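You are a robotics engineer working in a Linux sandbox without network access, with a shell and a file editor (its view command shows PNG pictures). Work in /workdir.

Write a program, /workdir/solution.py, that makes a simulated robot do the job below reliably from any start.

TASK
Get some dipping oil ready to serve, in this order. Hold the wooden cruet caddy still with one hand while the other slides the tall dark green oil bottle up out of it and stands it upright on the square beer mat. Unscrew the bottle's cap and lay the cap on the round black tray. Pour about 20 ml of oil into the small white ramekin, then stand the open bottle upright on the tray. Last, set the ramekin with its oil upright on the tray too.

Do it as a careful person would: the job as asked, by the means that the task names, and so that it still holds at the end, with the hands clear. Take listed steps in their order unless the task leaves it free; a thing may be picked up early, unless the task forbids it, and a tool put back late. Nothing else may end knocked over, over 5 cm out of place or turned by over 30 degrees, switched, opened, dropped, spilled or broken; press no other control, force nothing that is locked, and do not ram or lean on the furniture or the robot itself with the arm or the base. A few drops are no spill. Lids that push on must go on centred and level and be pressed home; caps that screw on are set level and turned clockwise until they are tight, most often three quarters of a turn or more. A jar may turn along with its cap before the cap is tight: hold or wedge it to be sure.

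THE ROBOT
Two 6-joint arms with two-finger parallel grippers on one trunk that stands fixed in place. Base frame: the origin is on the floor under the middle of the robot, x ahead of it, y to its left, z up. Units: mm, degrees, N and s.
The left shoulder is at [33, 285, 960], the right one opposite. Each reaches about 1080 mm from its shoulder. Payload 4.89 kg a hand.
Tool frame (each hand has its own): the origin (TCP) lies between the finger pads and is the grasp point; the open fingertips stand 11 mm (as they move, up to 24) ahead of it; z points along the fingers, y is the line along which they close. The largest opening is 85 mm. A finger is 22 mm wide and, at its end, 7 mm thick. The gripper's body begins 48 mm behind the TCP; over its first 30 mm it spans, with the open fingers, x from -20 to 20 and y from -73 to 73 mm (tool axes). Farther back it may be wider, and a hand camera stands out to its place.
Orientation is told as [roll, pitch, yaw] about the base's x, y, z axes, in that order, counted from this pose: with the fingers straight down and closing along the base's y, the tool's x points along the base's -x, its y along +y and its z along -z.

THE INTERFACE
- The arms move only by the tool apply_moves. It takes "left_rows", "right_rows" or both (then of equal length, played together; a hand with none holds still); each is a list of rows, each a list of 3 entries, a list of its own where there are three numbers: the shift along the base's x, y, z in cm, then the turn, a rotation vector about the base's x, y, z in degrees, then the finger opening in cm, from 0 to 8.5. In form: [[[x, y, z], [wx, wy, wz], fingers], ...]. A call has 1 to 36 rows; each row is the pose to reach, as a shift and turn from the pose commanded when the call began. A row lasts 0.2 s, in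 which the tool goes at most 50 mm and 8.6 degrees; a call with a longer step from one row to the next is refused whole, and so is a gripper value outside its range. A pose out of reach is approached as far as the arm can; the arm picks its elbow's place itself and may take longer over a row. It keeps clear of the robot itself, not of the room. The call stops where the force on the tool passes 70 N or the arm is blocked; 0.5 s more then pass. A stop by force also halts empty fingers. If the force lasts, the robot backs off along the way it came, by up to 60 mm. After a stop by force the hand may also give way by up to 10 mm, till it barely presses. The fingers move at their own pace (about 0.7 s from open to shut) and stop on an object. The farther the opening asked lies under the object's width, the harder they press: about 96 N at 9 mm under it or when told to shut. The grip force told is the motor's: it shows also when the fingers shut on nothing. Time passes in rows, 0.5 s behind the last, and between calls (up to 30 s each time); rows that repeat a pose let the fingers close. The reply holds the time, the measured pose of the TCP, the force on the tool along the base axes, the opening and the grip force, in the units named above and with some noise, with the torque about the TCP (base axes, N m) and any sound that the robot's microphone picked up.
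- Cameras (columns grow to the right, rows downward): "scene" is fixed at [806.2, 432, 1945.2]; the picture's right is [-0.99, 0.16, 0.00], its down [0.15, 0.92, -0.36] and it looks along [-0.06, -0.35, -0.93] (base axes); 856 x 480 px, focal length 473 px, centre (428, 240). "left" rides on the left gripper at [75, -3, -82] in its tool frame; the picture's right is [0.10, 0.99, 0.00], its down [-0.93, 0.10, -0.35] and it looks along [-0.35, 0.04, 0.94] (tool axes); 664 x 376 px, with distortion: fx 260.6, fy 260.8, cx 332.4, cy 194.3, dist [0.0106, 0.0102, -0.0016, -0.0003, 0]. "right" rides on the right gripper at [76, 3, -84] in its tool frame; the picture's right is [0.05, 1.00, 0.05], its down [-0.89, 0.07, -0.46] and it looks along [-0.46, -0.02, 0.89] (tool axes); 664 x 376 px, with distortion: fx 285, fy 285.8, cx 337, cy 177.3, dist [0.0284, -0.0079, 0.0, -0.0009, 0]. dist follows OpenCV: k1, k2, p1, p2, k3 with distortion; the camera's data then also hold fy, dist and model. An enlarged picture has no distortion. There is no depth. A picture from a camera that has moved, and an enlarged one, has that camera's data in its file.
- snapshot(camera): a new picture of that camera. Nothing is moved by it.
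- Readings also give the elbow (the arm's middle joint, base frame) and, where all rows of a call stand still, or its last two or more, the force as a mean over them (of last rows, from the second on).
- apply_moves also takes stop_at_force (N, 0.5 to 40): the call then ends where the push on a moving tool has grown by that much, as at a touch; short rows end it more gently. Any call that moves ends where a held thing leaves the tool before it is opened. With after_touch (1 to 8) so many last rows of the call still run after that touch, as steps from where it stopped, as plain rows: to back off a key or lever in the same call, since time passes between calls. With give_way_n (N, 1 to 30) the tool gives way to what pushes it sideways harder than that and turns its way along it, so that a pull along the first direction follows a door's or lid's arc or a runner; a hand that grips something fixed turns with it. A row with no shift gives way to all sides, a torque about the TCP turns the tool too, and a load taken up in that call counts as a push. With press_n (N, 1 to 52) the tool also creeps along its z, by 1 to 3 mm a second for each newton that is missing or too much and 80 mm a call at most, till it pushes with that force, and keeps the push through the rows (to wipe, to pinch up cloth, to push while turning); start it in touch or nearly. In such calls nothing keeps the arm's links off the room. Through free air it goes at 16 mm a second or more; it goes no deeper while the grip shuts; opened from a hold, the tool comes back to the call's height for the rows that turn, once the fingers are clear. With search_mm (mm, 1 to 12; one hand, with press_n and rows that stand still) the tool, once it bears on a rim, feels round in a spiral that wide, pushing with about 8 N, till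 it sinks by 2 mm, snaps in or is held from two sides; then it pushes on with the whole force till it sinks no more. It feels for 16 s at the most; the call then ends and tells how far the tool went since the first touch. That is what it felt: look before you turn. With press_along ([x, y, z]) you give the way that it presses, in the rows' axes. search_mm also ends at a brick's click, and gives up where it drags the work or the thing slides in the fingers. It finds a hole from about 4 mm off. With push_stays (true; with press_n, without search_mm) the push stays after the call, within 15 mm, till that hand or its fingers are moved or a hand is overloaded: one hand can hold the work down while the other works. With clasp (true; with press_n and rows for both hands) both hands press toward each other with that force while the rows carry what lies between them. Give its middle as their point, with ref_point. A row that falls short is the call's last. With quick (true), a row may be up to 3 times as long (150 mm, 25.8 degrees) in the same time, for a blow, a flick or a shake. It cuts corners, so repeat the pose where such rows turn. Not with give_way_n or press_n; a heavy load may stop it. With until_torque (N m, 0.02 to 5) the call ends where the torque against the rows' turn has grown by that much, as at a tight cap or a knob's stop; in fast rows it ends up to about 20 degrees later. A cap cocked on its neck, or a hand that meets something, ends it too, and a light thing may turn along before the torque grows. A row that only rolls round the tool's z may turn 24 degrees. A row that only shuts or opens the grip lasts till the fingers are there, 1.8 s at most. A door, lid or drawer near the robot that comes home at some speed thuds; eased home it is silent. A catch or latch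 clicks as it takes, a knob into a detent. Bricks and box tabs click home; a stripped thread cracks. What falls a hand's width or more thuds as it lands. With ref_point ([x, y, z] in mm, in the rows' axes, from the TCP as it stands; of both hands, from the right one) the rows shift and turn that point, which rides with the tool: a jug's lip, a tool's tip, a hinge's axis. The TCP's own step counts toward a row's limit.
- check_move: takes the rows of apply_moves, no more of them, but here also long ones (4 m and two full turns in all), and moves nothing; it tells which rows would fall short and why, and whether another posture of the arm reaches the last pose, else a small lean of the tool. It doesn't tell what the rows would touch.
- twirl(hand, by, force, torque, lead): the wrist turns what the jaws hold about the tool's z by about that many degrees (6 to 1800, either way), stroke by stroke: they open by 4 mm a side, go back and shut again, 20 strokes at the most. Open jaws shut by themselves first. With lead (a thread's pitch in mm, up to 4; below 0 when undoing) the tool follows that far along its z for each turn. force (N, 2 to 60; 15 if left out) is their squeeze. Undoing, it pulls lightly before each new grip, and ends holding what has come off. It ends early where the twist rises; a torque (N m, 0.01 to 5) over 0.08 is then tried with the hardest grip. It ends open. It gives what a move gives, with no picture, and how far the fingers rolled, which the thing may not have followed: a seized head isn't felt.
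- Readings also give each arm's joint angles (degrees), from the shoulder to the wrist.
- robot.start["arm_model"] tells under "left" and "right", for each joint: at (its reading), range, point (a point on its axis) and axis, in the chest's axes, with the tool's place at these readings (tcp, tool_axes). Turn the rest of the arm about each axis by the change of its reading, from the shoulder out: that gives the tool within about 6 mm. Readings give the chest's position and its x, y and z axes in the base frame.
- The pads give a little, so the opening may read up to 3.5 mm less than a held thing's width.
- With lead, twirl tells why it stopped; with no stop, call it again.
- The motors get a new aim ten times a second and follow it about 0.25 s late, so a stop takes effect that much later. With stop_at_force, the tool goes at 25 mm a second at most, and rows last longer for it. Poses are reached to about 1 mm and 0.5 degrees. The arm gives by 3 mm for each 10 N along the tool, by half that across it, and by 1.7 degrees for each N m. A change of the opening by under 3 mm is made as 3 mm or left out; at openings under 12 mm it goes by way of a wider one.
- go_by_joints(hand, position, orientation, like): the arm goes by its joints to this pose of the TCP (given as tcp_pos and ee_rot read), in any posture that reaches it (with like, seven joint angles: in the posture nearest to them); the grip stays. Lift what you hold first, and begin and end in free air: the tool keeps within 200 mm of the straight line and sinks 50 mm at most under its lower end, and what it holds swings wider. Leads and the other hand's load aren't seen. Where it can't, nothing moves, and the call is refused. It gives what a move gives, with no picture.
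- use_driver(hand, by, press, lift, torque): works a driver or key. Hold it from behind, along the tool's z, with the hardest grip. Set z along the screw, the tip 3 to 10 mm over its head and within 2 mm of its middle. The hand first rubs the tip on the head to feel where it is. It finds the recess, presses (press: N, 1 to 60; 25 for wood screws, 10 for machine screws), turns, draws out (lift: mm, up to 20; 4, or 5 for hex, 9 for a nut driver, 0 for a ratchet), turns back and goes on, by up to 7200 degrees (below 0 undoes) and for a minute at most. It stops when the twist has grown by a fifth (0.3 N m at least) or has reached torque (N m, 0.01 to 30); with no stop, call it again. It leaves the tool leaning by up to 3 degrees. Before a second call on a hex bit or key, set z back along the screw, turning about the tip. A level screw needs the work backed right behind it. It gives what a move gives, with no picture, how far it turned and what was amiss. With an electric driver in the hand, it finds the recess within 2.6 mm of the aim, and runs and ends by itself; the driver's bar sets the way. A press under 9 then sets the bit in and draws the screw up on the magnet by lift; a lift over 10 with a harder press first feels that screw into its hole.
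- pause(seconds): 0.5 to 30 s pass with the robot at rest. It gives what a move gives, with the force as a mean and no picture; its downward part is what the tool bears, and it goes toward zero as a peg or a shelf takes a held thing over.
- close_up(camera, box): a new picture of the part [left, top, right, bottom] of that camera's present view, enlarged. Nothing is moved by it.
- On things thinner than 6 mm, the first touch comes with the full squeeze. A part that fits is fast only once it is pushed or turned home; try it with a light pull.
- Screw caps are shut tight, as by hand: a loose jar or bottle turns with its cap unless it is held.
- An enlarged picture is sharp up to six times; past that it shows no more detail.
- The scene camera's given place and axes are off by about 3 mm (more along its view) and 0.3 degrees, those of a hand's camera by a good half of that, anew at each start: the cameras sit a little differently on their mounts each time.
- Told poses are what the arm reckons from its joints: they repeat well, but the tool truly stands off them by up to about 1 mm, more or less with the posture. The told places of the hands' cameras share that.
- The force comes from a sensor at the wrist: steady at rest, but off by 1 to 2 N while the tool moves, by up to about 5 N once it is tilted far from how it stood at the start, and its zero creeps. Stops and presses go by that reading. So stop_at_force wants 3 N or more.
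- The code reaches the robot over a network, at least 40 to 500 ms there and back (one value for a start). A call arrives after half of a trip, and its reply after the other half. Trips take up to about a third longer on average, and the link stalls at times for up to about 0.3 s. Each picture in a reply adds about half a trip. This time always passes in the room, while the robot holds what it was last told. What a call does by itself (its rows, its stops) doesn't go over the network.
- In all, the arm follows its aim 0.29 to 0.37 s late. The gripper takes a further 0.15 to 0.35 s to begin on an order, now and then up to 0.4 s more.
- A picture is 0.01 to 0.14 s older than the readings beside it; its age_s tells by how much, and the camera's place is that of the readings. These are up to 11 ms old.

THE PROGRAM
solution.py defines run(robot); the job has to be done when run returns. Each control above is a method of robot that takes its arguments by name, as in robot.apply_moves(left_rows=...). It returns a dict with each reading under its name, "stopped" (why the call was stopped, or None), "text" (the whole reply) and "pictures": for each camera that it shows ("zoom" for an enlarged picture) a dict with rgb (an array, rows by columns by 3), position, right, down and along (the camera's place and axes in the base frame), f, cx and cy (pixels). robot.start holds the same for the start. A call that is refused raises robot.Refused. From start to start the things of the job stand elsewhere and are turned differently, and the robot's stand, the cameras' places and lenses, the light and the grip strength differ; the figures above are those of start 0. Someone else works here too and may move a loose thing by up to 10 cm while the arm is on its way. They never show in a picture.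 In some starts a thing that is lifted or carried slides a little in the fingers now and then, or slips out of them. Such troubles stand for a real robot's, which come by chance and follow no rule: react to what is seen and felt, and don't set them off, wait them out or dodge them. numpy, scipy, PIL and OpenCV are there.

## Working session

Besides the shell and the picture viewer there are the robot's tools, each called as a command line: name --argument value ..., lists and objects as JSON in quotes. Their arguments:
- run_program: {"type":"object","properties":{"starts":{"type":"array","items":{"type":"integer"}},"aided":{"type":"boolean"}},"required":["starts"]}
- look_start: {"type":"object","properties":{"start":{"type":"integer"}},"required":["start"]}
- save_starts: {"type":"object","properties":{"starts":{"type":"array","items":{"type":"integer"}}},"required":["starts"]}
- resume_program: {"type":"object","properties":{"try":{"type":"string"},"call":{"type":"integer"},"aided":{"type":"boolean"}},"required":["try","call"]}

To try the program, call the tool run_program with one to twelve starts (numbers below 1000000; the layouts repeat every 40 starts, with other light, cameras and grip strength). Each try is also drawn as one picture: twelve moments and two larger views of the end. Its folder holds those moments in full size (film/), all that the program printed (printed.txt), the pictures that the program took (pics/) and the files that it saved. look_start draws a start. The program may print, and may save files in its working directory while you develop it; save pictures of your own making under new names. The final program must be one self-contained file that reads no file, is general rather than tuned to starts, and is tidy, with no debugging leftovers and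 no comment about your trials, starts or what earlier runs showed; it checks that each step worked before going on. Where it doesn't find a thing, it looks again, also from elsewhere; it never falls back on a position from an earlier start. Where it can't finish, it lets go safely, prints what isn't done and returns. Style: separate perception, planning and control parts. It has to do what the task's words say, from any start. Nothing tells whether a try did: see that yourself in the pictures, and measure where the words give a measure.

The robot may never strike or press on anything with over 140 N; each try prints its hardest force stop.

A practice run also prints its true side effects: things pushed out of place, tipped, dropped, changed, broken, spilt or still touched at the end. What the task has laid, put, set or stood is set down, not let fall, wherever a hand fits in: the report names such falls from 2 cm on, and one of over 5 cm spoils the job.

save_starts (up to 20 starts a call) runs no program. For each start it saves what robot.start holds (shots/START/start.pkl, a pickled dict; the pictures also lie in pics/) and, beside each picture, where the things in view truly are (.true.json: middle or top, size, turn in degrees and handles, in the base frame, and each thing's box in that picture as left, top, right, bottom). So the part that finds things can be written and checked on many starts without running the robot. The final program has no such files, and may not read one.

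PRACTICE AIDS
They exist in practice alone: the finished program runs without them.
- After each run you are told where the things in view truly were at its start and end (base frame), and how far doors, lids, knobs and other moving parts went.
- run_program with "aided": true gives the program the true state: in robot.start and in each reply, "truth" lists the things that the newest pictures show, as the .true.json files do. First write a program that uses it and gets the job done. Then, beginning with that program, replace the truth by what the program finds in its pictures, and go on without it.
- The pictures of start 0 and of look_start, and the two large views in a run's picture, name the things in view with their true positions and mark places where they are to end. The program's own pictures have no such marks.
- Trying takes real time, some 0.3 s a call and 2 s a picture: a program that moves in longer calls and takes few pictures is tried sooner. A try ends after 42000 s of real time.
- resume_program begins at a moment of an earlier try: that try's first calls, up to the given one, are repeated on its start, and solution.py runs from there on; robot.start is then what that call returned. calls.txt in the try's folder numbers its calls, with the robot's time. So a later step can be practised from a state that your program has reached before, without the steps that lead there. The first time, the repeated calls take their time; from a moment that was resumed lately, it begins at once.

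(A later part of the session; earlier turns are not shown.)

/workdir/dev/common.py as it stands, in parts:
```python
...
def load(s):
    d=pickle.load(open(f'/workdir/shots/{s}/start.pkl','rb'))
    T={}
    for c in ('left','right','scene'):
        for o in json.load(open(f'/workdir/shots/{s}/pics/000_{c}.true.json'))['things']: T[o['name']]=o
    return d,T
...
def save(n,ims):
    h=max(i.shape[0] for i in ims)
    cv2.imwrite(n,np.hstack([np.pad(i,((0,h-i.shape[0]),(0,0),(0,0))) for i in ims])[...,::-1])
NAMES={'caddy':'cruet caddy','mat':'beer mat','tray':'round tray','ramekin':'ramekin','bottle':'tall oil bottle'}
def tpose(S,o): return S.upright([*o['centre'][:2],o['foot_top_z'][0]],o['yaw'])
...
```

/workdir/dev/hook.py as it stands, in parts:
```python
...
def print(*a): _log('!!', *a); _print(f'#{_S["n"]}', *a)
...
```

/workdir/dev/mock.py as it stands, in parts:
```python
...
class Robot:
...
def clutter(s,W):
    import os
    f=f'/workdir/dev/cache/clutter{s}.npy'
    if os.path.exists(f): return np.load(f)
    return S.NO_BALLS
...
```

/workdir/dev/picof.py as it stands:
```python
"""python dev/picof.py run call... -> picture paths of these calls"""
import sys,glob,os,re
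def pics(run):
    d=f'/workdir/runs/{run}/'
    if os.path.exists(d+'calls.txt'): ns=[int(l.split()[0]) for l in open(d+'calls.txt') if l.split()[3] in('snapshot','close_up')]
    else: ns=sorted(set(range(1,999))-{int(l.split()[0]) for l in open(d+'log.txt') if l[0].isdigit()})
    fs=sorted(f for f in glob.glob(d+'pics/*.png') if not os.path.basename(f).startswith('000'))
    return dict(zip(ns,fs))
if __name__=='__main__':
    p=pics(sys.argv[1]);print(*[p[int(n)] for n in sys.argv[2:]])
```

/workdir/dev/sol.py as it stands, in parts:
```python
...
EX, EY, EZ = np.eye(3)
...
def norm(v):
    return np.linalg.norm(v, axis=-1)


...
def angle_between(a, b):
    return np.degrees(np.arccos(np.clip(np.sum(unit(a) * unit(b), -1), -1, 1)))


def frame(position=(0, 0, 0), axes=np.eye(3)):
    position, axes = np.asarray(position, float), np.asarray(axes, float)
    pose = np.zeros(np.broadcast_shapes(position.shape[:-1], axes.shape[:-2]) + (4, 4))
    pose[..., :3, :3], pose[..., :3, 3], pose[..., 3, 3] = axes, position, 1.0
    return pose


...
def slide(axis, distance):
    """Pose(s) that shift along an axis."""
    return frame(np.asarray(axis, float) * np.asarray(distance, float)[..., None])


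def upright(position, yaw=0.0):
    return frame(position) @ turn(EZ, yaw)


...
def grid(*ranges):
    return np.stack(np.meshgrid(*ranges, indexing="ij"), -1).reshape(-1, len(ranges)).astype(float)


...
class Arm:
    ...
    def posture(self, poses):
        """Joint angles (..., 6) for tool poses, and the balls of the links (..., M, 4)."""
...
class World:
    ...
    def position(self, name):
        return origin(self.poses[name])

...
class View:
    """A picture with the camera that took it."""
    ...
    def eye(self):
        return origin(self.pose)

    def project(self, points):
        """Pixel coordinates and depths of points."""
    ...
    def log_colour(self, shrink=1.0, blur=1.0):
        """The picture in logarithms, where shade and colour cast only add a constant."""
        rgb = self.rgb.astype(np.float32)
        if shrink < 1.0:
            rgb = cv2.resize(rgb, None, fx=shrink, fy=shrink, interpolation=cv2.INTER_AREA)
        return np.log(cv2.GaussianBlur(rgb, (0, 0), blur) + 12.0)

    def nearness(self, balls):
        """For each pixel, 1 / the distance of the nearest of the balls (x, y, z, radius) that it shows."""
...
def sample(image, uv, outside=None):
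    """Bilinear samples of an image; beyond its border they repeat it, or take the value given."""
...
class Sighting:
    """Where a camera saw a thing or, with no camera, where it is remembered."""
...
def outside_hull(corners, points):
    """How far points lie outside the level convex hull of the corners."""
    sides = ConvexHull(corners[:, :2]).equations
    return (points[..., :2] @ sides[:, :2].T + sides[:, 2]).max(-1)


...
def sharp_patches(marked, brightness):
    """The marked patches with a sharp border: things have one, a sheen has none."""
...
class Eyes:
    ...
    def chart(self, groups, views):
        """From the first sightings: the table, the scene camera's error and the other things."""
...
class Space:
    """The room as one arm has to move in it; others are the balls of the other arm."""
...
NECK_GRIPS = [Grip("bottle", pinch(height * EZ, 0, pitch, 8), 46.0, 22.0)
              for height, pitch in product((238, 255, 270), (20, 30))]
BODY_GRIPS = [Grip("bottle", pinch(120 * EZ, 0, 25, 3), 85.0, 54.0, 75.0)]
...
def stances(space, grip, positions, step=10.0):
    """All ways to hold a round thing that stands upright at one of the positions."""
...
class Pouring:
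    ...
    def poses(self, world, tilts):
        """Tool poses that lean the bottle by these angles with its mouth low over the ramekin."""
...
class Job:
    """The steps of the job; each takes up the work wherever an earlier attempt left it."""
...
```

View /workdir/runs/024_start116/film.png

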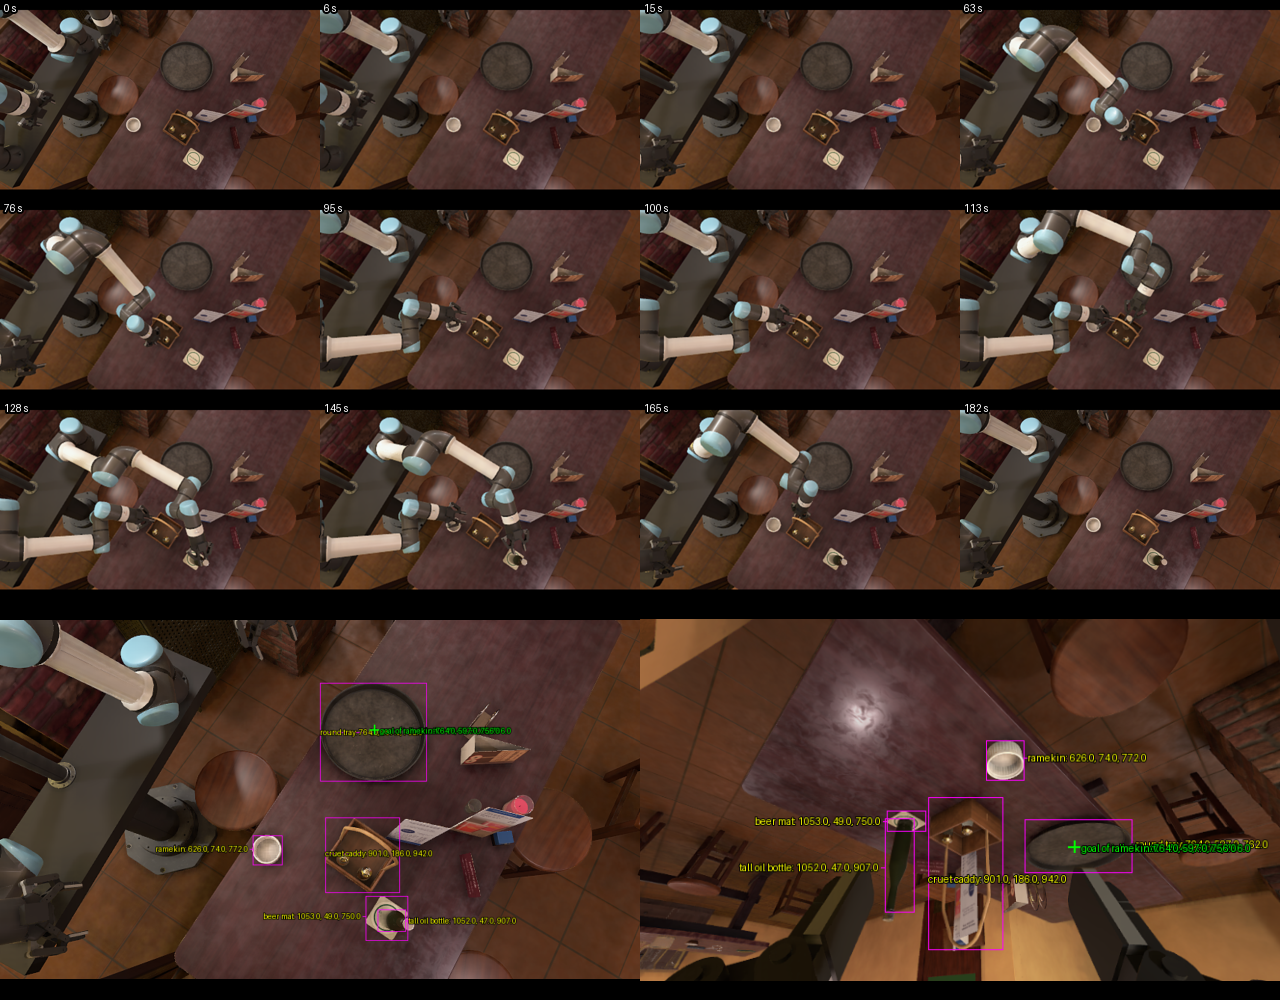

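```bash
cd /workdir && python dev/mock.py 36 && cat dev/common.py && cat dev/replay.py && ls shots dev/cache | tr '\n' ' ' && ls runs/024_start116 && python - <<'E'
import sys;sys.path.insert(0,'dev')
from common import *
d,T=load(36)
for k,v in T.items(): print(k,v.get('centre'))
E
```

```text
36 cpu19 sim291 L+cad(49) m16 lean13 R+bot(4) R-(8) R+bot(8) R-(50) R+bot(54) L-(47) watch(245,41,139) R-(38) L+bot(42) L-(52) L+ram(50) L-(45)
import json,pickle,numpy as np,cv2
def load(s):
    d=pickle.load(open(f'/workdir/shots/{s}/start.pkl','rb'))
    T={}
    for c in ('left','right','scene'):
        for o in json.load(open(f'/workdir/shots/{s}/pics/000_{c}.true.json'))['things']: T[o['name']]=o
    return d,T
def proj(p,X):
    X=np.asarray(X,float)-p['position']
    z=X@p['along']; return np.stack([p['cx']+p['f']*(X@p['right'])/z,p['cy']+p.get('fy',p['f'])*(X@p['down'])/z],-1)
def ortho(p,z,x0=450,x1=1400,y0=-650,y1=950,res=4):
    xs=np.arange(x1,x0,-res);ys=np.arange(y1,y0,-res)
    X,Y=np.meshgrid(xs,ys,indexing='ij')
    uv=proj(p,np.stack([X,Y,np.full(X.shape,z)],-1)).astype(np.float32)
    return cv2.remap(p['rgb'],uv[...,0],uv[...,1],cv2.INTER_LINEAR)
def projd(p,X):
    X=np.asarray(X,float)-np.asarray(p['position'])
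    z=X@np.asarray(p['along']);x=X@np.asarray(p['right'])/z;y=X@np.asarray(p['down'])/z
    if 'dist' in p:
        k1,k2,p1,p2,k3=p['dist'];r2=x*x+y*y;g=1+k1*r2+k2*r2**2+k3*r2**3
        x,y=x*g+2*p1*x*y+p2*(r2+2*x*x),y*g+p1*(r2+2*y*y)+2*p2*x*y
    return np.stack([p['cx']+p['f']*x,p['cy']+p.get('fy',p['f'])*y],-1)
def pic(path):
    p={k:(np.array(v) if isinstance(v,list) else v) for k,v in json.load(open(path+'.json')).items()}
    p['rgb']=cv2.imread(path+'.png')[...,::-1].copy();return p
def plane(p,o,ex,ey,xr,yr,res=0.5,grid=20,gain=1.0):
    xs=np.arange(xr[0],xr[1],res);ys=np.arange(yr[1],yr[0],-res)
    X,Y=np.meshgrid(xs,ys)
    uv=projd(p,np.asarray(o)+X[...,None]*np.asarray(ex)+Y[...,None]*np.asarray(ey)).astype(np.float32)
    im=cv2.remap(p['rgb'],uv[...,0],uv[...,1],cv2.INTER_CUBIC)
    im=(255*(im/255.)**(1/gain)).astype(np.uint8)
    if grid:
        o2=im.copy()
        for x in range(int(np.ceil(xr[0]/grid))*grid,int(xr[1]),grid):
            u=int((x-xr[0])/res);cv2.line(o2,(u,0),(u,9999),(0,255,255),1);cv2.putText(im,str(x),(u,10),0,0.35,(0,255,255),1)
        for y in range(int(np.ceil(yr[0]/grid))*grid,int(yr[1]),grid):
            v=int((yr[1]-y)/res);cv2.line(o2,(0,v),(9999,v),(0,255,255),1);cv2.putText(im,str(y),(0,v),0,0.35,(0,255,255),1)
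        im=cv2.addWeighted(im,0.8,o2,0.2,0)
    return im
def save(n,ims):
    h=max(i.shape[0] for i in ims)
    cv2.imwrite(n,np.hstack([np.pad(i,((0,h-i.shape[0]),(0,0),(0,0))) for i in ims])[...,::-1])
NAMES={'caddy':'cruet caddy','mat':'beer mat','tray':'round tray','ramekin':'ramekin','bottle':'tall oil bottle'}
def tpose(S,o): return S.upright([*o['centre'][:2],o['foot_top_z'][0]],o['yaw'])
def draw(view,outline,pose,im=None,k=1):
    im=cv2.resize(view.rgb,None,fx=k,fy=k,interpolation=cv2.INTER_CUBIC) if im is None else im
    _,uv,n,sh=outline.seen(view,pose)
    for a,b in zip((uv[sh]+.5)*k-.5,n[sh]): cv2.line(im,tuple(a.round().astype(int)),tuple((a+3*b).round().astype(int)),(0,255,0),1)
    return im
"""python dev/replay.py runs... : replays the survey on stored pictures, pickles (world, clutter args) to dev/cache/survey{start}.pkl"""
import sys;sys.path.insert(0,'/workdir/dev')
from mock import *
from picof import pics
for run in sys.argv[1:]:
    s=int(run.split('start')[1]);d,T=load(s);R=Robot(d);it=iter(pics(run).values())
    P=[(f.split('_')[-1][:-4],pic(f[:-4])) for f in list(it)[:28]];snaps=P[:4];eye={c:p['position'] for c,p in snaps}
    R.snapshot=lambda camera:{'pictures':{camera:(snaps.pop(0)[1] if len(snaps)==4 else dict(snaps)[camera])}}
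    def cu(camera,box):
        L=S.View(camera,dict(snaps)[camera])
        def cost(p):
            v=S.View(camera,p);c=(np.array([[0,0],v.size])-v.centre)/v.focal
            return np.abs(L.project(S.transform(v.pose,np.c_[c,[1,1]]*500))[0].mean(0)-np.reshape(box,(2,2)).mean(0)).sum()+10*S.norm(v.eye-L.eye)
        return {'pictures':{'zoom':min([p for c,p in P if c=='zoom'],key=cost)}}
    R.close_up=cu
    ch=S.clutter_heights;A=[]
    S.clutter_heights=lambda *a:(A.append(a),ch(*a))[1]
    job=S.Job(R)
    try: job.survey()
    except S.Failure as e: print(e)
    S.clutter_heights=ch
    print(run,[np.round(S.norm((job.world.position(n)-T[NAMES[n]]['centre'])[:2]),1) for n in job.world.poses if NAMES[n] in T],{k:(v['centre'],v['pivot'],v['now']) for k,v in T.items() if 'menu' in k})
    pickle.dump((job.world,A[0]),open(f'/workdir/dev/cache/survey{s}.pkl','wb'))
dev/cache: clutter0.npy clutter11.npy clutter13.npy clutter14.npy clutter22.npy clutter24.npy clutter29.npy clutter3.npy clutter33.npy clutter36.npy clutter38.npy clutter4.npy clutter6.npy clutter7.npy clutter9.npy survey0.pkl survey13.pkl survey38.pkl survey43.pkl survey44.pkl survey46.pkl survey49.pkl survey51.pkl survey54.pkl survey62.pkl survey64.pkl survey69.pkl survey7.pkl survey73.pkl survey76.pkl  shots: 0 1 10 11 12 13 14 15 16 17 18 19 2 20 21 22 23 24 25 26 27 28 29 3 30 31 32 33 34 35 36 37 38 39 4 43 44 46 49 5 51 54 6 62 64 69 7 73 76 8 9 calls.txt
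film
film.png
pics
printed.txt
solution.py
cruet caddy [901.0, 188.0, 942.0]
tall oil bottle [899.0, 226.0, 913.0]
beer mat [1053.0, 49.0, 750.0]
round tray [764.0, 597.0, 762.0]
ramekin [626.0, 74.0, 772.0]
```

save_starts --starts '[116,110,112,102,105,121]'

```text
shots/116: start.pkl, pics/000_scene.true.json, pics/000_right.true.json, pics/000_left.true.json
shots/110: start.pkl, pics/000_scene.true.json, pics/000_right.true.json, pics/000_left.true.json
shots/112: start.pkl, pics/000_scene.true.json, pics/000_right.true.json, pics/000_left.true.json
shots/102: start.pkl, pics/000_scene.true.json, pics/000_right.true.json, pics/000_left.true.json
shots/105: start.pkl, pics/000_scene.true.json, pics/000_right.true.json, pics/000_left.true.json
shots/121: start.pkl, pics/000_scene.true.json, pics/000_right.true.json, pics/000_left.true.json
```

```bash
cd /workdir && python dev/replay.py runs/024_start116 runs/024_start110 runs/024_start112 runs/024_start102 runs/024_start105 runs/024_start121 2>&1 | cut -c1-400 && python dev/t12.py 116 76 110 112 105 121
```

```text
Traceback (most recent call last):
  File "/workdir/dev/replay.py", line 6, in <module>
    s=int(run.split('start')[1]);d,T=load(s);R=Robot(d);it=iter(pics(run).values())
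                                                                ~~~~^^^^^
  File "/workdir/dev/picof.py", line 6, in pics
    else: ns=sorted(set(range(1,999))-{int(l.split()[0]) for l in open(d+'log.txt') if l[0].isdigit()})
                                                                  ~~~~^^^^^^^^^^^^^
FileNotFoundError: [Errno 2] No such file or directory: '/workdir/runs/runs/024_start116/log.txt'Traceback (most recent call last):
  File "/workdir/dev/t12.py", line 7, in <module>
    W,A=pickle.load(open(f'/workdir/dev/cache/survey{s}.pkl','rb'));t=time.time();H=S.clutter_heights(*A);v=A[0][0]
                    ~~~~^^^^^^^^^^^^^^^^^^^^^^^^^^^^^^^^^^^^^^^^^^
FileNotFoundError: [Errno 2] No such file or directory: '/workdir/dev/cache/survey116.pkl'
```

View /tmp/a.png

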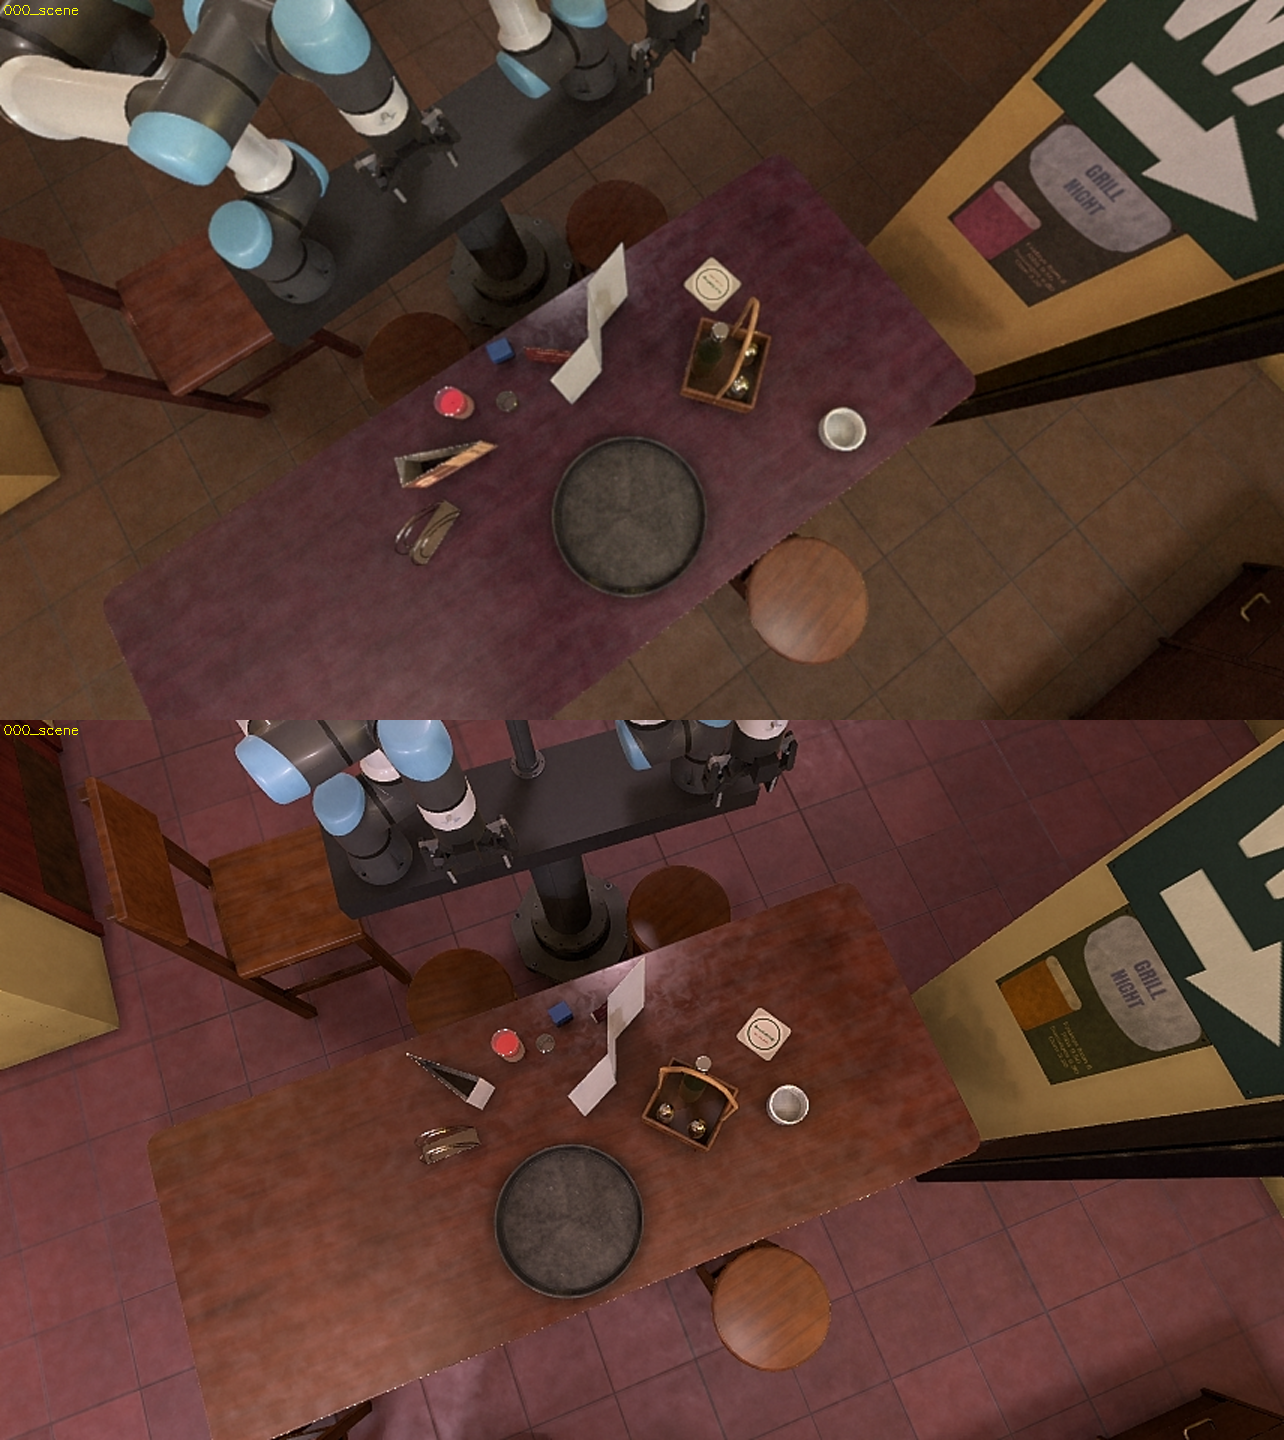

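```bash
cd /workdir && cat dev/picof.py; python dev/replay.py 024_start116 024_start110 024_start112 024_start102 024_start105 024_start121 2>&1 | cut -c1-400 && python dev/t12.py 116 76 110 112 105 121; python dev/mock.py 116; python - <<'E'
import sys;sys.path.insert(0,'dev')
from common import *
for s in (36,76,116):
    d,T=load(s);print(d['chest position'],d['arm_model']['right']['point'][0],T['beer mat']['centre'])
E
```

```text
"""python dev/picof.py run call... -> picture paths of these calls"""
import sys,glob,os,re
def pics(run):
    d=f'/workdir/runs/{run}/'
    if os.path.exists(d+'calls.txt'): ns=[int(l.split()[0]) for l in open(d+'calls.txt') if l.split()[3] in('snapshot','close_up')]
    else: ns=sorted(set(range(1,999))-{int(l.split()[0]) for l in open(d+'log.txt') if l[0].isdigit()})
    fs=sorted(f for f in glob.glob(d+'pics/*.png') if not os.path.basename(f).startswith('000'))
    return dict(zip(ns,fs))
if __name__=='__main__':
    p=pics(sys.argv[1]);print(*[p[int(n)] for n in sys.argv[2:]])
024_start116 [np.float64(6.1), np.float64(1.1), np.float64(5.6), np.float64(2.4), np.float64(3.3)] {}
024_start110 [np.float64(3.2), np.float64(2.2), np.float64(4.1), np.float64(2.5), np.float64(3.1)] {}
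024_start112 [np.float64(5.5), np.float64(2.6), np.float64(4.9), np.float64(3.3), np.float64(1.3)] {}
024_start102 [np.float64(1.6), np.float64(1.7), np.float64(4.9), np.float64(5.8), np.float64(1.8)] {}
024_start105 [np.float64(3.7), np.float64(4.3), np.float64(3.8), np.float64(3.7), np.float64(5.2)] {}
the caddy is not to be seen
024_start121 [np.float64(0.6), np.float64(0.7), np.float64(1.9)] {}
Traceback (most recent call last):
  File "/workdir/dev/replay.py", line 23, in <module>
    pickle.dump((job.world,A[0]),open(f'/workdir/dev/cache/survey{s}.pkl','wb'))
                           ~^^^
IndexError: list index out of range
116 cpu15 sim288 L+cad(49) m15 lean13 R+bot(4) R-(8) R+bot(8) R-(50) R+bot(54) L-(47) watch(245,41,139) R-(38) L+bot(42) L-(52) L+ram(50) L-(45)
[0.0, 0.1, 960.0] [60.0, -420.0, 0.0] [1053.0, 49.0, 750.0]
[0.1, 0.0, 959.9] [60.0, -420.0, 0.0] [1053.0, 49.0, 750.0]
[-0.1, 0.0, 960.2] [60.0, -420.0, 0.0] [1053.0, 49.0, 750.0]Traceback (most recent call last):
  File "/workdir/dev/t12.py", line 7, in <module>
    W,A=pickle.load(open(f'/workdir/dev/cache/survey{s}.pkl','rb'));t=time.time();H=S.clutter_heights(*A);v=A[0][0]
                    ~~~~^^^^^^^^^^^^^^^^^^^^^^^^^^^^^^^^^^^^^^^^^^
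FileNotFoundError: [Errno 2] No such file or directory: '/workdir/dev/cache/survey121.pkl'
```

```bash
cd /workdir && python dev/t12.py 116 76 110 112 105 102; python - <<'E'
import sys;sys.path.insert(0,'dev')
from common import *
from sol import *
np.set_printoptions(precision=1,suppress=True,linewidth=200)
W,A=pickle.load(open('dev/cache/survey116.pkl','rb'))
a=W.arms['right'];print(a.base,a.offset,a.upper,a.fore,a.link,a.tool,a.limits.T)
print(W.position('mat'),W.table_z)
for p in ((1052,47),(1055,50),(1058,53),(1061,55)):
    W.poses['bottle']=frame((*p,W.table_z+1.7))
    for g in NECK_GRIPS[2:4]+BODY_GRIPS:
        st=stances(Space(W,'right',['bottle']),g,W.position('bottle'),5.)
        P=upright(W.position('bottle'),np.arange(0,60,5.))@g.pose
        print(p,len(st),[round(s.merit) for s in st],a.posture(P)[0][:,2].max(),a.posture(slide(EZ,36)@P)[0][:,2].max())
E
```

```text
[  59.9 -420.   960.2] 134.00912000000002 425.03583423195033 391.9902489312859 99.99106 242.01879999999997 [[-166.  -91.   10.  -62.   12. -171.]
 [ 166.  108.  160.  269.  146.  171.]]
[1048.    45.5  748.5] 748.5020822018658
(1052, 47) 0 [] 0.0 0.0
(1052, 47) 0 [] 0.0 0.0
(1052, 47) 0 [] 0.0 0.0
(1055, 50) 0 [] 0.0 0.0
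(1055, 50) 0 [] 0.0 0.0
(1055, 50) 0 [] 0.0 0.0
(1058, 53) 0 [] 0.0 0.0
(1058, 53) 0 [] 0.0 0.0
(1058, 53) 0 [] 0.0 0.0
(1061, 55) 0 [] 0.0 0.0
(1061, 55) 0 [] 0.0 0.0
(1061, 55) 0 [] 0.0 0.0
```

View /tmp/a.png

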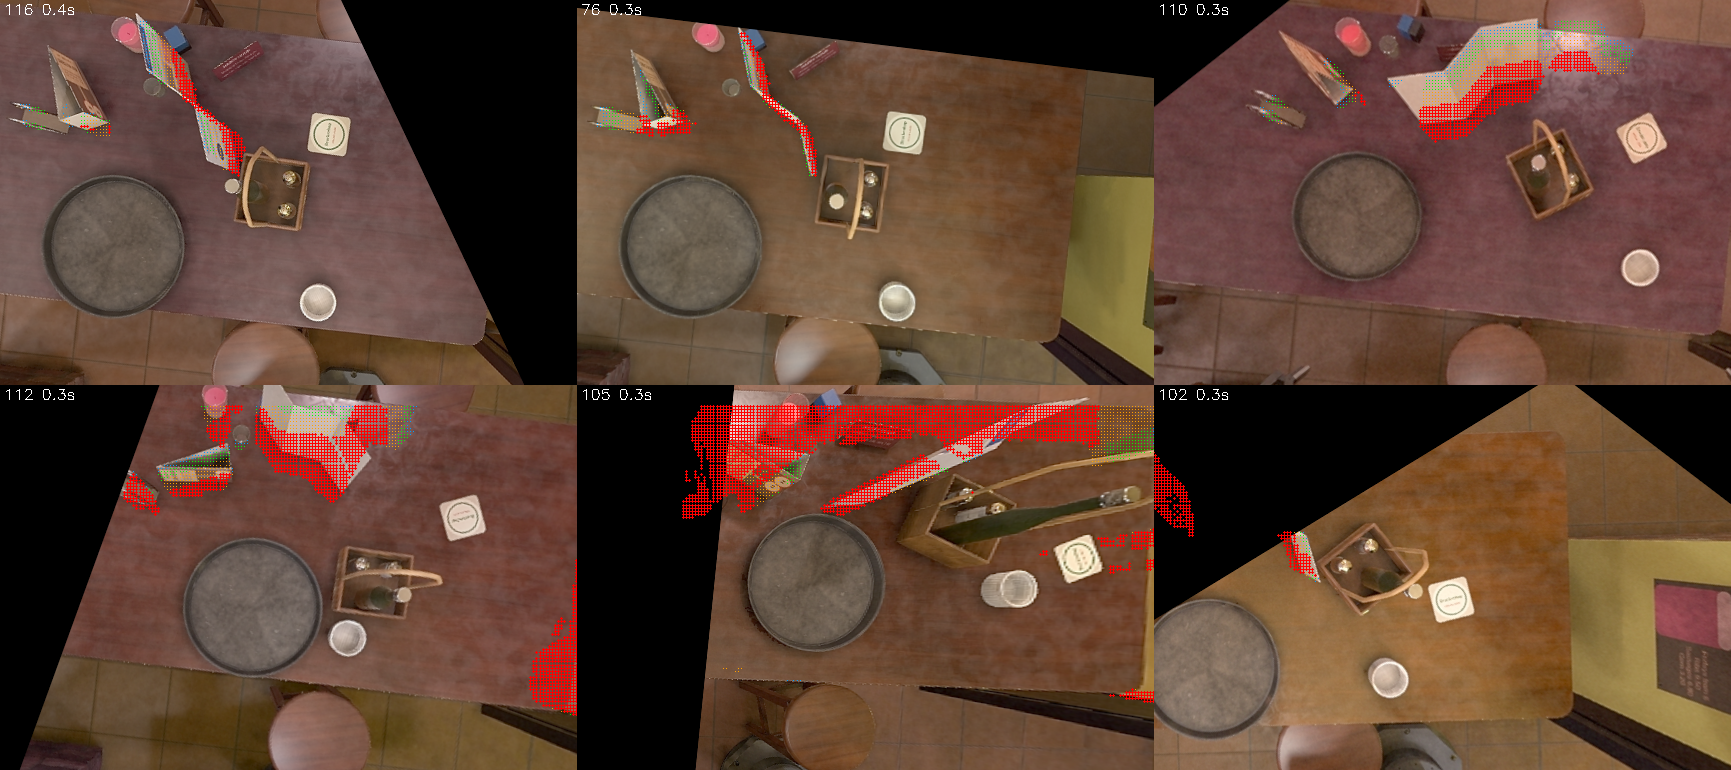

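```bash
cd /workdir && python - <<'E'
import sys,os;sys.path.insert(0,'dev')
from common import *
from sol import *
np.set_printoptions(precision=0,suppress=True,linewidth=200)
for s in sorted(map(int,os.listdir('shots'))):
    d,T=load(s);p=d['pictures']['scene']
    g=lambda n:np.array(T[NAMES[n]]['centre'][:2])
    rb,lb=np.array([60,-420]),np.array([60,420])
    print(s,np.array(p['position']),round(90-angle_between(np.array(p['along']),-EZ)),*((g('caddy'),round(T['cruet caddy']['yaw']),g('mat'),g('ramekin'),g('tray'),'mat',round(norm(g('mat')-rb)),round(norm(g('mat')-lb))) if s<40 else ()))
E
```

```text
0 [ 806.  432. 1945.] 69 [969.  30.] 118 [1000. -141.] [757. -31.] [816. 254.] mat 981 1095
1 [ 933.  404. 1936.] 65 [1033.   -6.] 76 [ 889. -210.] [ 726. -241.] [806. 303.] mat 855 1041
2 [ 779.  436. 2031.] 75 [943.  56.] 110 [ 954. -306.] [ 698. -228.] [808. 413.] mat 901 1152
3 [ 622.  380. 2045.] 79 [949.  20.] -85 [ 913. -195.] [754.  35.] [745. 470.] mat 882 1052
4 [ 668.  123. 1954.] 88 [956. 185.] 124 [1002.   27.] [ 812. -128.] [807. 426.] mat 1043 1021
5 [ 726. -142. 2034.] 82 [1021.  -64.] -19 [ 858. -209.] [ 857. -369.] [799. 355.] mat 825 1016
6 [ 720.  349. 2054.] 78 [818.  -5.] -113 [1018. -222.] [ 802. -227.] [861. 348.] mat 978 1153
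7 [ 848.  294. 2288.] 81 [951.  21.] 7 [696. -52.] [ 689. -264.] [775. 330.] mat 735 792
8 [1013.  571. 2041.] 66 [878. 213.] 11 [ 909. -186.] [638. 204.] [758. 740.] mat 881 1043
9 [ 937. -116. 2016.] 77 [846. 193.] 35 [674. 312.] [1118.  301.] [ 961. -175.] mat 955 623
10 [ 837. -119. 1937.] 79 [983.   5.] 91 [1027. -164.] [ 653. -340.] [829. 255.] mat 1000 1130
11 [ 976.  219. 2078.] 71 [903. 101.] -90 [ 993. -172.] [674. 149.] [788. 476.] mat 965 1105
12 [ 812.  -78. 1965.] 80 [926.   7.] 174 [ 972. -183.] [ 690. -255.] [770. 345.] mat 942 1093
13 [ 879.  258. 2050.] 71 [961.  42.] 105 [1009. -362.] [ 786. -140.] [791. 278.] mat 951 1230
14 [ 591.  460. 2019.] 76 [773.  76.] 161 [ 904. -240.] [971.  29.] [837. 427.] mat 863 1071
15 [ 658.  280. 2107.] 83 [943.  53.] 111 [ 735. -397.] [ 759. -212.] [817. 459.] mat 675 1060
16 [ 591.  308. 2127.] 81 [826. 109.] 74 [ 943. -231.] [652.  56.] [720. 547.] mat 903 1097
17 [ 847.  258. 2077.] 74 [909.   0.] 153 [ 955. -360.] [ 817. -208.] [753. 408.] mat 897 1187
18 [ 891.  396. 1997.] 73 [1012.   30.] 13 [1082. -174.] [ 818. -230.] [796. 405.] mat 1051 1182
19 [ 897.  -75. 2089.] 77 [938. 214.] -16 [ 888. -283.] [ 734. -211.] [748. 593.] mat 839 1086
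20 [ 880.  -89. 2011.] 74 [945. 128.] 123 [ 918. -184.] [ 599. -170.] [819. 528.] mat 890 1049
21 [ 517.  531. 2050.] 73 [838. 121.] -92 [ 984. -249.] [ 802. -178.] [806. 460.] mat 940 1141
22 [ 657.  431. 2070.] 81 [926. 371.] 38 [842. 132.] [647. 305.] [666. 760.] mat 957 833
23 [ 840.  121. 1955.] 83 [937.  66.] -96 [ 866. -208.] [698. 111.] [765. 375.] mat 833 1022
24 [1032.  -49. 2092.] 79 [889. 116.] -45 [773. 353.] [958. 338.] [1053. -225.] mat 1052 716
25 [ 912.  285. 2002.] 72 [1026.  -34.] -26 [ 945. -404.] [ 863. -191.] [881. 295.] mat 885 1209
26 [ 814.  -41. 1988.] 80 [959.  86.] 113 [ 933. -133.] [720. -77.] [811. 323.] mat 919 1033
27 [ 788.  329. 2024.] 76 [853.  12.] 176 [ 846. -244.] [ 673. -249.] [769. 506.] mat 805 1029
28 [ 874.  169. 2019.] 79 [798.  -3.] -13 [ 722. -206.] [690. 141.] [771. 518.] mat 696 911
29 [ 955.  300. 2078.] 76 [878. 387.] 108 [913. -28.] [645. 131.] [710. 775.] mat 939 963
30 [ 946.  -51. 2081.] 80 [ 937. -128.] -64 [1043. -368.] [ 707. -356.] [839. 362.] mat 984 1260
31 [1016.  346. 2037.] 69 [1005.  151.] 89 [ 859. -135.] [752. 118.] [848. 536.] mat 848 973
32 [ 987.   77. 2088.] 71 [885. -52.] -8 [1060. -299.] [748.   8.] [824. 248.] mat 1007 1232
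33 [1213.  313. 2275.] 65 [992.  74.] -178 [ 834. -340.] [774. -15.] [819. 364.] mat 778 1085
34 [ 882.  488. 2010.] 67 [1009.  -48.] 47 [1108. -375.] [ 743. -236.] [851. 332.] mat 1049 1315
35 [ 904.  246. 1968.] 75 [951.  63.] -145 [ 767. -127.] [651.  55.] [746. 452.] mat 765 894
36 [1064.  309. 1965.] 70 [901. 188.] -99 [1053.   49.] [626.  74.] [764. 597.] mat 1098 1060
37 [ 793. -117. 2067.] 82 [987.  52.] 117 [ 986. -294.] [750.  -1.] [818. 367.] mat 935 1169
38 [ 929.   48. 1982.] 76 [ 992. -191.] 180 [ 760. -372.] [ 753. -167.] [920. 279.] mat 702 1057
39 [ 827.  302. 2047.] 75 [955. 155.] 13 [ 866. -212.] [755.  89.] [841. 468.] mat 832 1024
43 [ 795.  275. 2056.] 75
44 [ 719.   76. 2012.] 83
46 [ 984. -164. 2006.] 72
49 [ 902.  265. 2013.] 75
51 [1091.  259. 2027.] 66
54 [ 953. -176. 1989.] 71
62 [ 800.  769. 2063.] 68
64 [1125. -142. 2103.] 73
69 [1109.  432. 2040.] 66
73 [ 590.  -57. 2027.] 78
76 [ 970.  238. 2026.] 78
102 [1013.  689. 2005.] 62
105 [ 789.  877. 1617.] 41
110 [ 699.  -98. 2104.] 86
112 [ 819.  279. 2044.] 77
116 [ 835.    4. 2037.] 76
121 [1084.   90. 1990.] 69
```

```bash
cd /workdir && cat > dev/allclutter.py <<'E'
"""fills dev/cache/clutter{layout}.npy for layouts that lack one: from runs, else from the start's pictures"""
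import sys,os,glob;sys.path.insert(0,'/workdir/dev')
from mock import *
have={}
for f in sorted(glob.glob('/workdir/runs/01[3-9]*/clutter.npy')+glob.glob('/workdir/runs/02*/clutter.npy')): have[int(f.split('start')[1].split('/')[0].split('_')[0])%40]=f
for s in range(40):
    f=f'/workdir/dev/cache/clutter{s}.npy'
    if os.path.exists(f): continue
    if s in have: np.save(f,np.load(have[s]));print(s,'run',end='; ');continue
    d,T=load(s);job=S.Job(Robot(d));W=job.world
    W.poses={n:tpose(S,T[NAMES[n]]) for n in NAMES if n!='bottle'};W.table_z=W.poses['caddy'][2,3]
    job.eyes.chart({n:[S.Sighting(p,np.eye(3),camera='left')] for n,p in W.poses.items()},[S.View(c,d['pictures'][c]) for c in ('scene','left','right')])
    np.save(f,W.clutter);print(s,'start',len(W.clutter),end='; ')
E
python dev/allclutter.py; cat > dev/t19.py <<'E'
import sys;sys.path.insert(0,'/workdir/dev')
from common import *
import sol as S
ims=[];res=5.
for s in range(40):
    d,T=load(s);z=T['beer mat']['centre'][2];v=S.View('scene',d['pictures']['scene'])
    X=S.grid(np.arange(1400,400,-res),np.arange(1000,-700,-res),[z]).reshape(200,-1,3)
    im=(255*(S.sample(v.rgb,v.project(X)[0],0)/255)**.7).astype(np.uint8)
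    c=np.load(f'dev/cache/clutter{s}.npy');c=c[c[:,2]>z+150]
    im[((1400-c[:,0])/res).astype(int).clip(0,199),((1000-c[:,1])/res).astype(int).clip(0,339)]=(255,0,0)
    cv2.putText(im,str(s),(3,14),0,.5,(255,255,255));ims.append(im)
cv2.imwrite('/tmp/a.png',np.vstack([np.hstack(ims[i:i+5]) for i in range(0,40,5)])[...,::-1])
E
python dev/t19.py
```

```text
1 run; 2 run; 5 run; 8 run; 10 run; 12 run; 15 start 35461; 16 run; 17 run; 18 start 35945; 19 run; 20 run; 21 run; 23 run; 25 run; 26 run; 27 run; 28 run; 30 start 8363; 31 run; 32 start 2357; 34 start 7449; 35 run; 37 run; 39 start 21102; 
```

View /tmp/a.png

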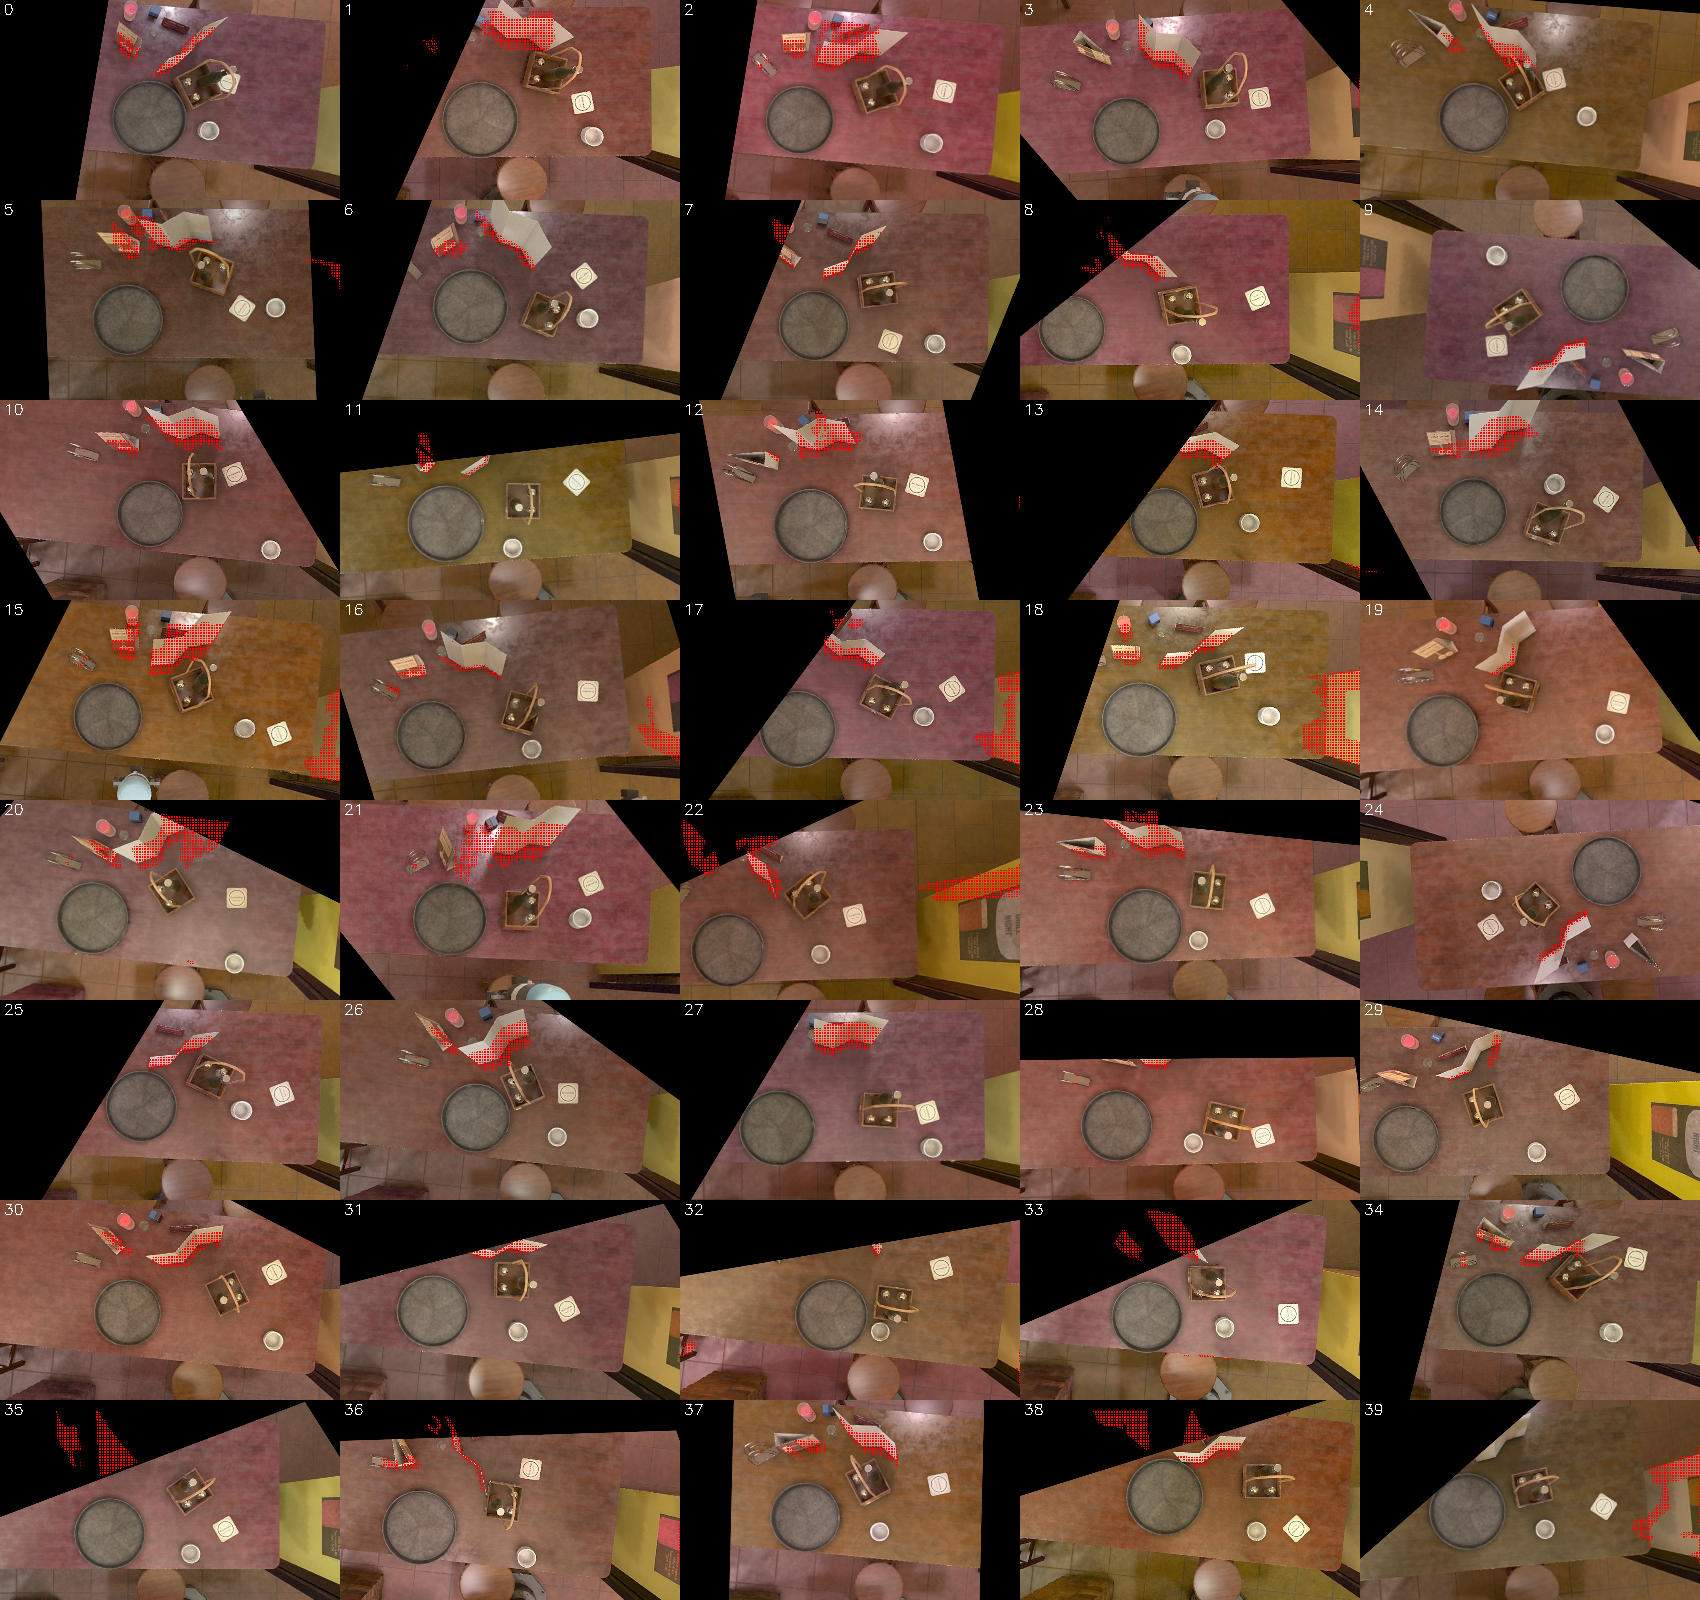

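```bash
cd /workdir && cat dev/ed.py && cat > dev/t20.py <<'E'
"""class masks of the survey views: python dev/t20.py starts"""
import sys,time;sys.path.insert(0,'/workdir/dev')
from common import *
import sol as S
rows=[]
for s in map(int,sys.argv[1:]):
    W,(views,z,known,balls)=pickle.load(open(f'/workdir/dev/cache/survey{s}.pkl','rb'));ims=[]
    feet=S.grid(S.TABLE_X,S.TABLE_Y,[z]);feet=feet[S.outside_hull(known,feet)<0]
    for v in views:
        colour=v.log_colour(blur=.5);mask=np.uint8(v.nearness(balls)==0);b=v.project(feet)[0];t=S.sample(colour,b)[S.sample(mask,b,0)>.99]
        r,g,bl=np.moveaxis(colour-np.median(t,0),-1,0)
        pale=S.sharp_patches(((g>.3)&(bl>.45))*mask,g.copy());un=(np.hypot(r-g,bl-g)>.18)|(np.abs(g)>.45)
        im=(255*(v.rgb/255)**.7).astype(np.uint8);im[(~un)&(mask>0)]=im[(~un)&(mask>0)]*.4+(0,90,0);im[pale>0]=im[pale>0]*.6+(0,0,100);im[mask==0]//=3
        im=cv2.resize(im,(600,338));cv2.putText(im,f'{s} {v.camera}',(3,14),0,.5,(255,255,255));ims.append(im)
    rows.append(np.hstack(ims))
cv2.imwrite('/tmp/a.png',np.vstack(rows)[...,::-1])
E
python dev/t20.py 49 64 105 112
```

```text
import re
def sub(path, old, new, count=1):
    s=open(path).read()
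    assert s.count(old)>=1, (path, old[:60])
    assert count!=1 or s.count(old)==1, ('many', old[:60])
    open(path,'w').write(s.replace(old,new))
def between(path, start, end, new):
    s=open(path).read();a=s.index(start);b=s.index(end,a) if end else len(s)
    open(path,'w').write(s[:a]+new+s[b:])
B,M,SEE,CL,EY,PL,CT,JB=['/workdir/parts/'+n+'.py' for n in('00_base','05_model','10_see','12_clutter','14_eyes','20_plan','30_control','40_job')]
```

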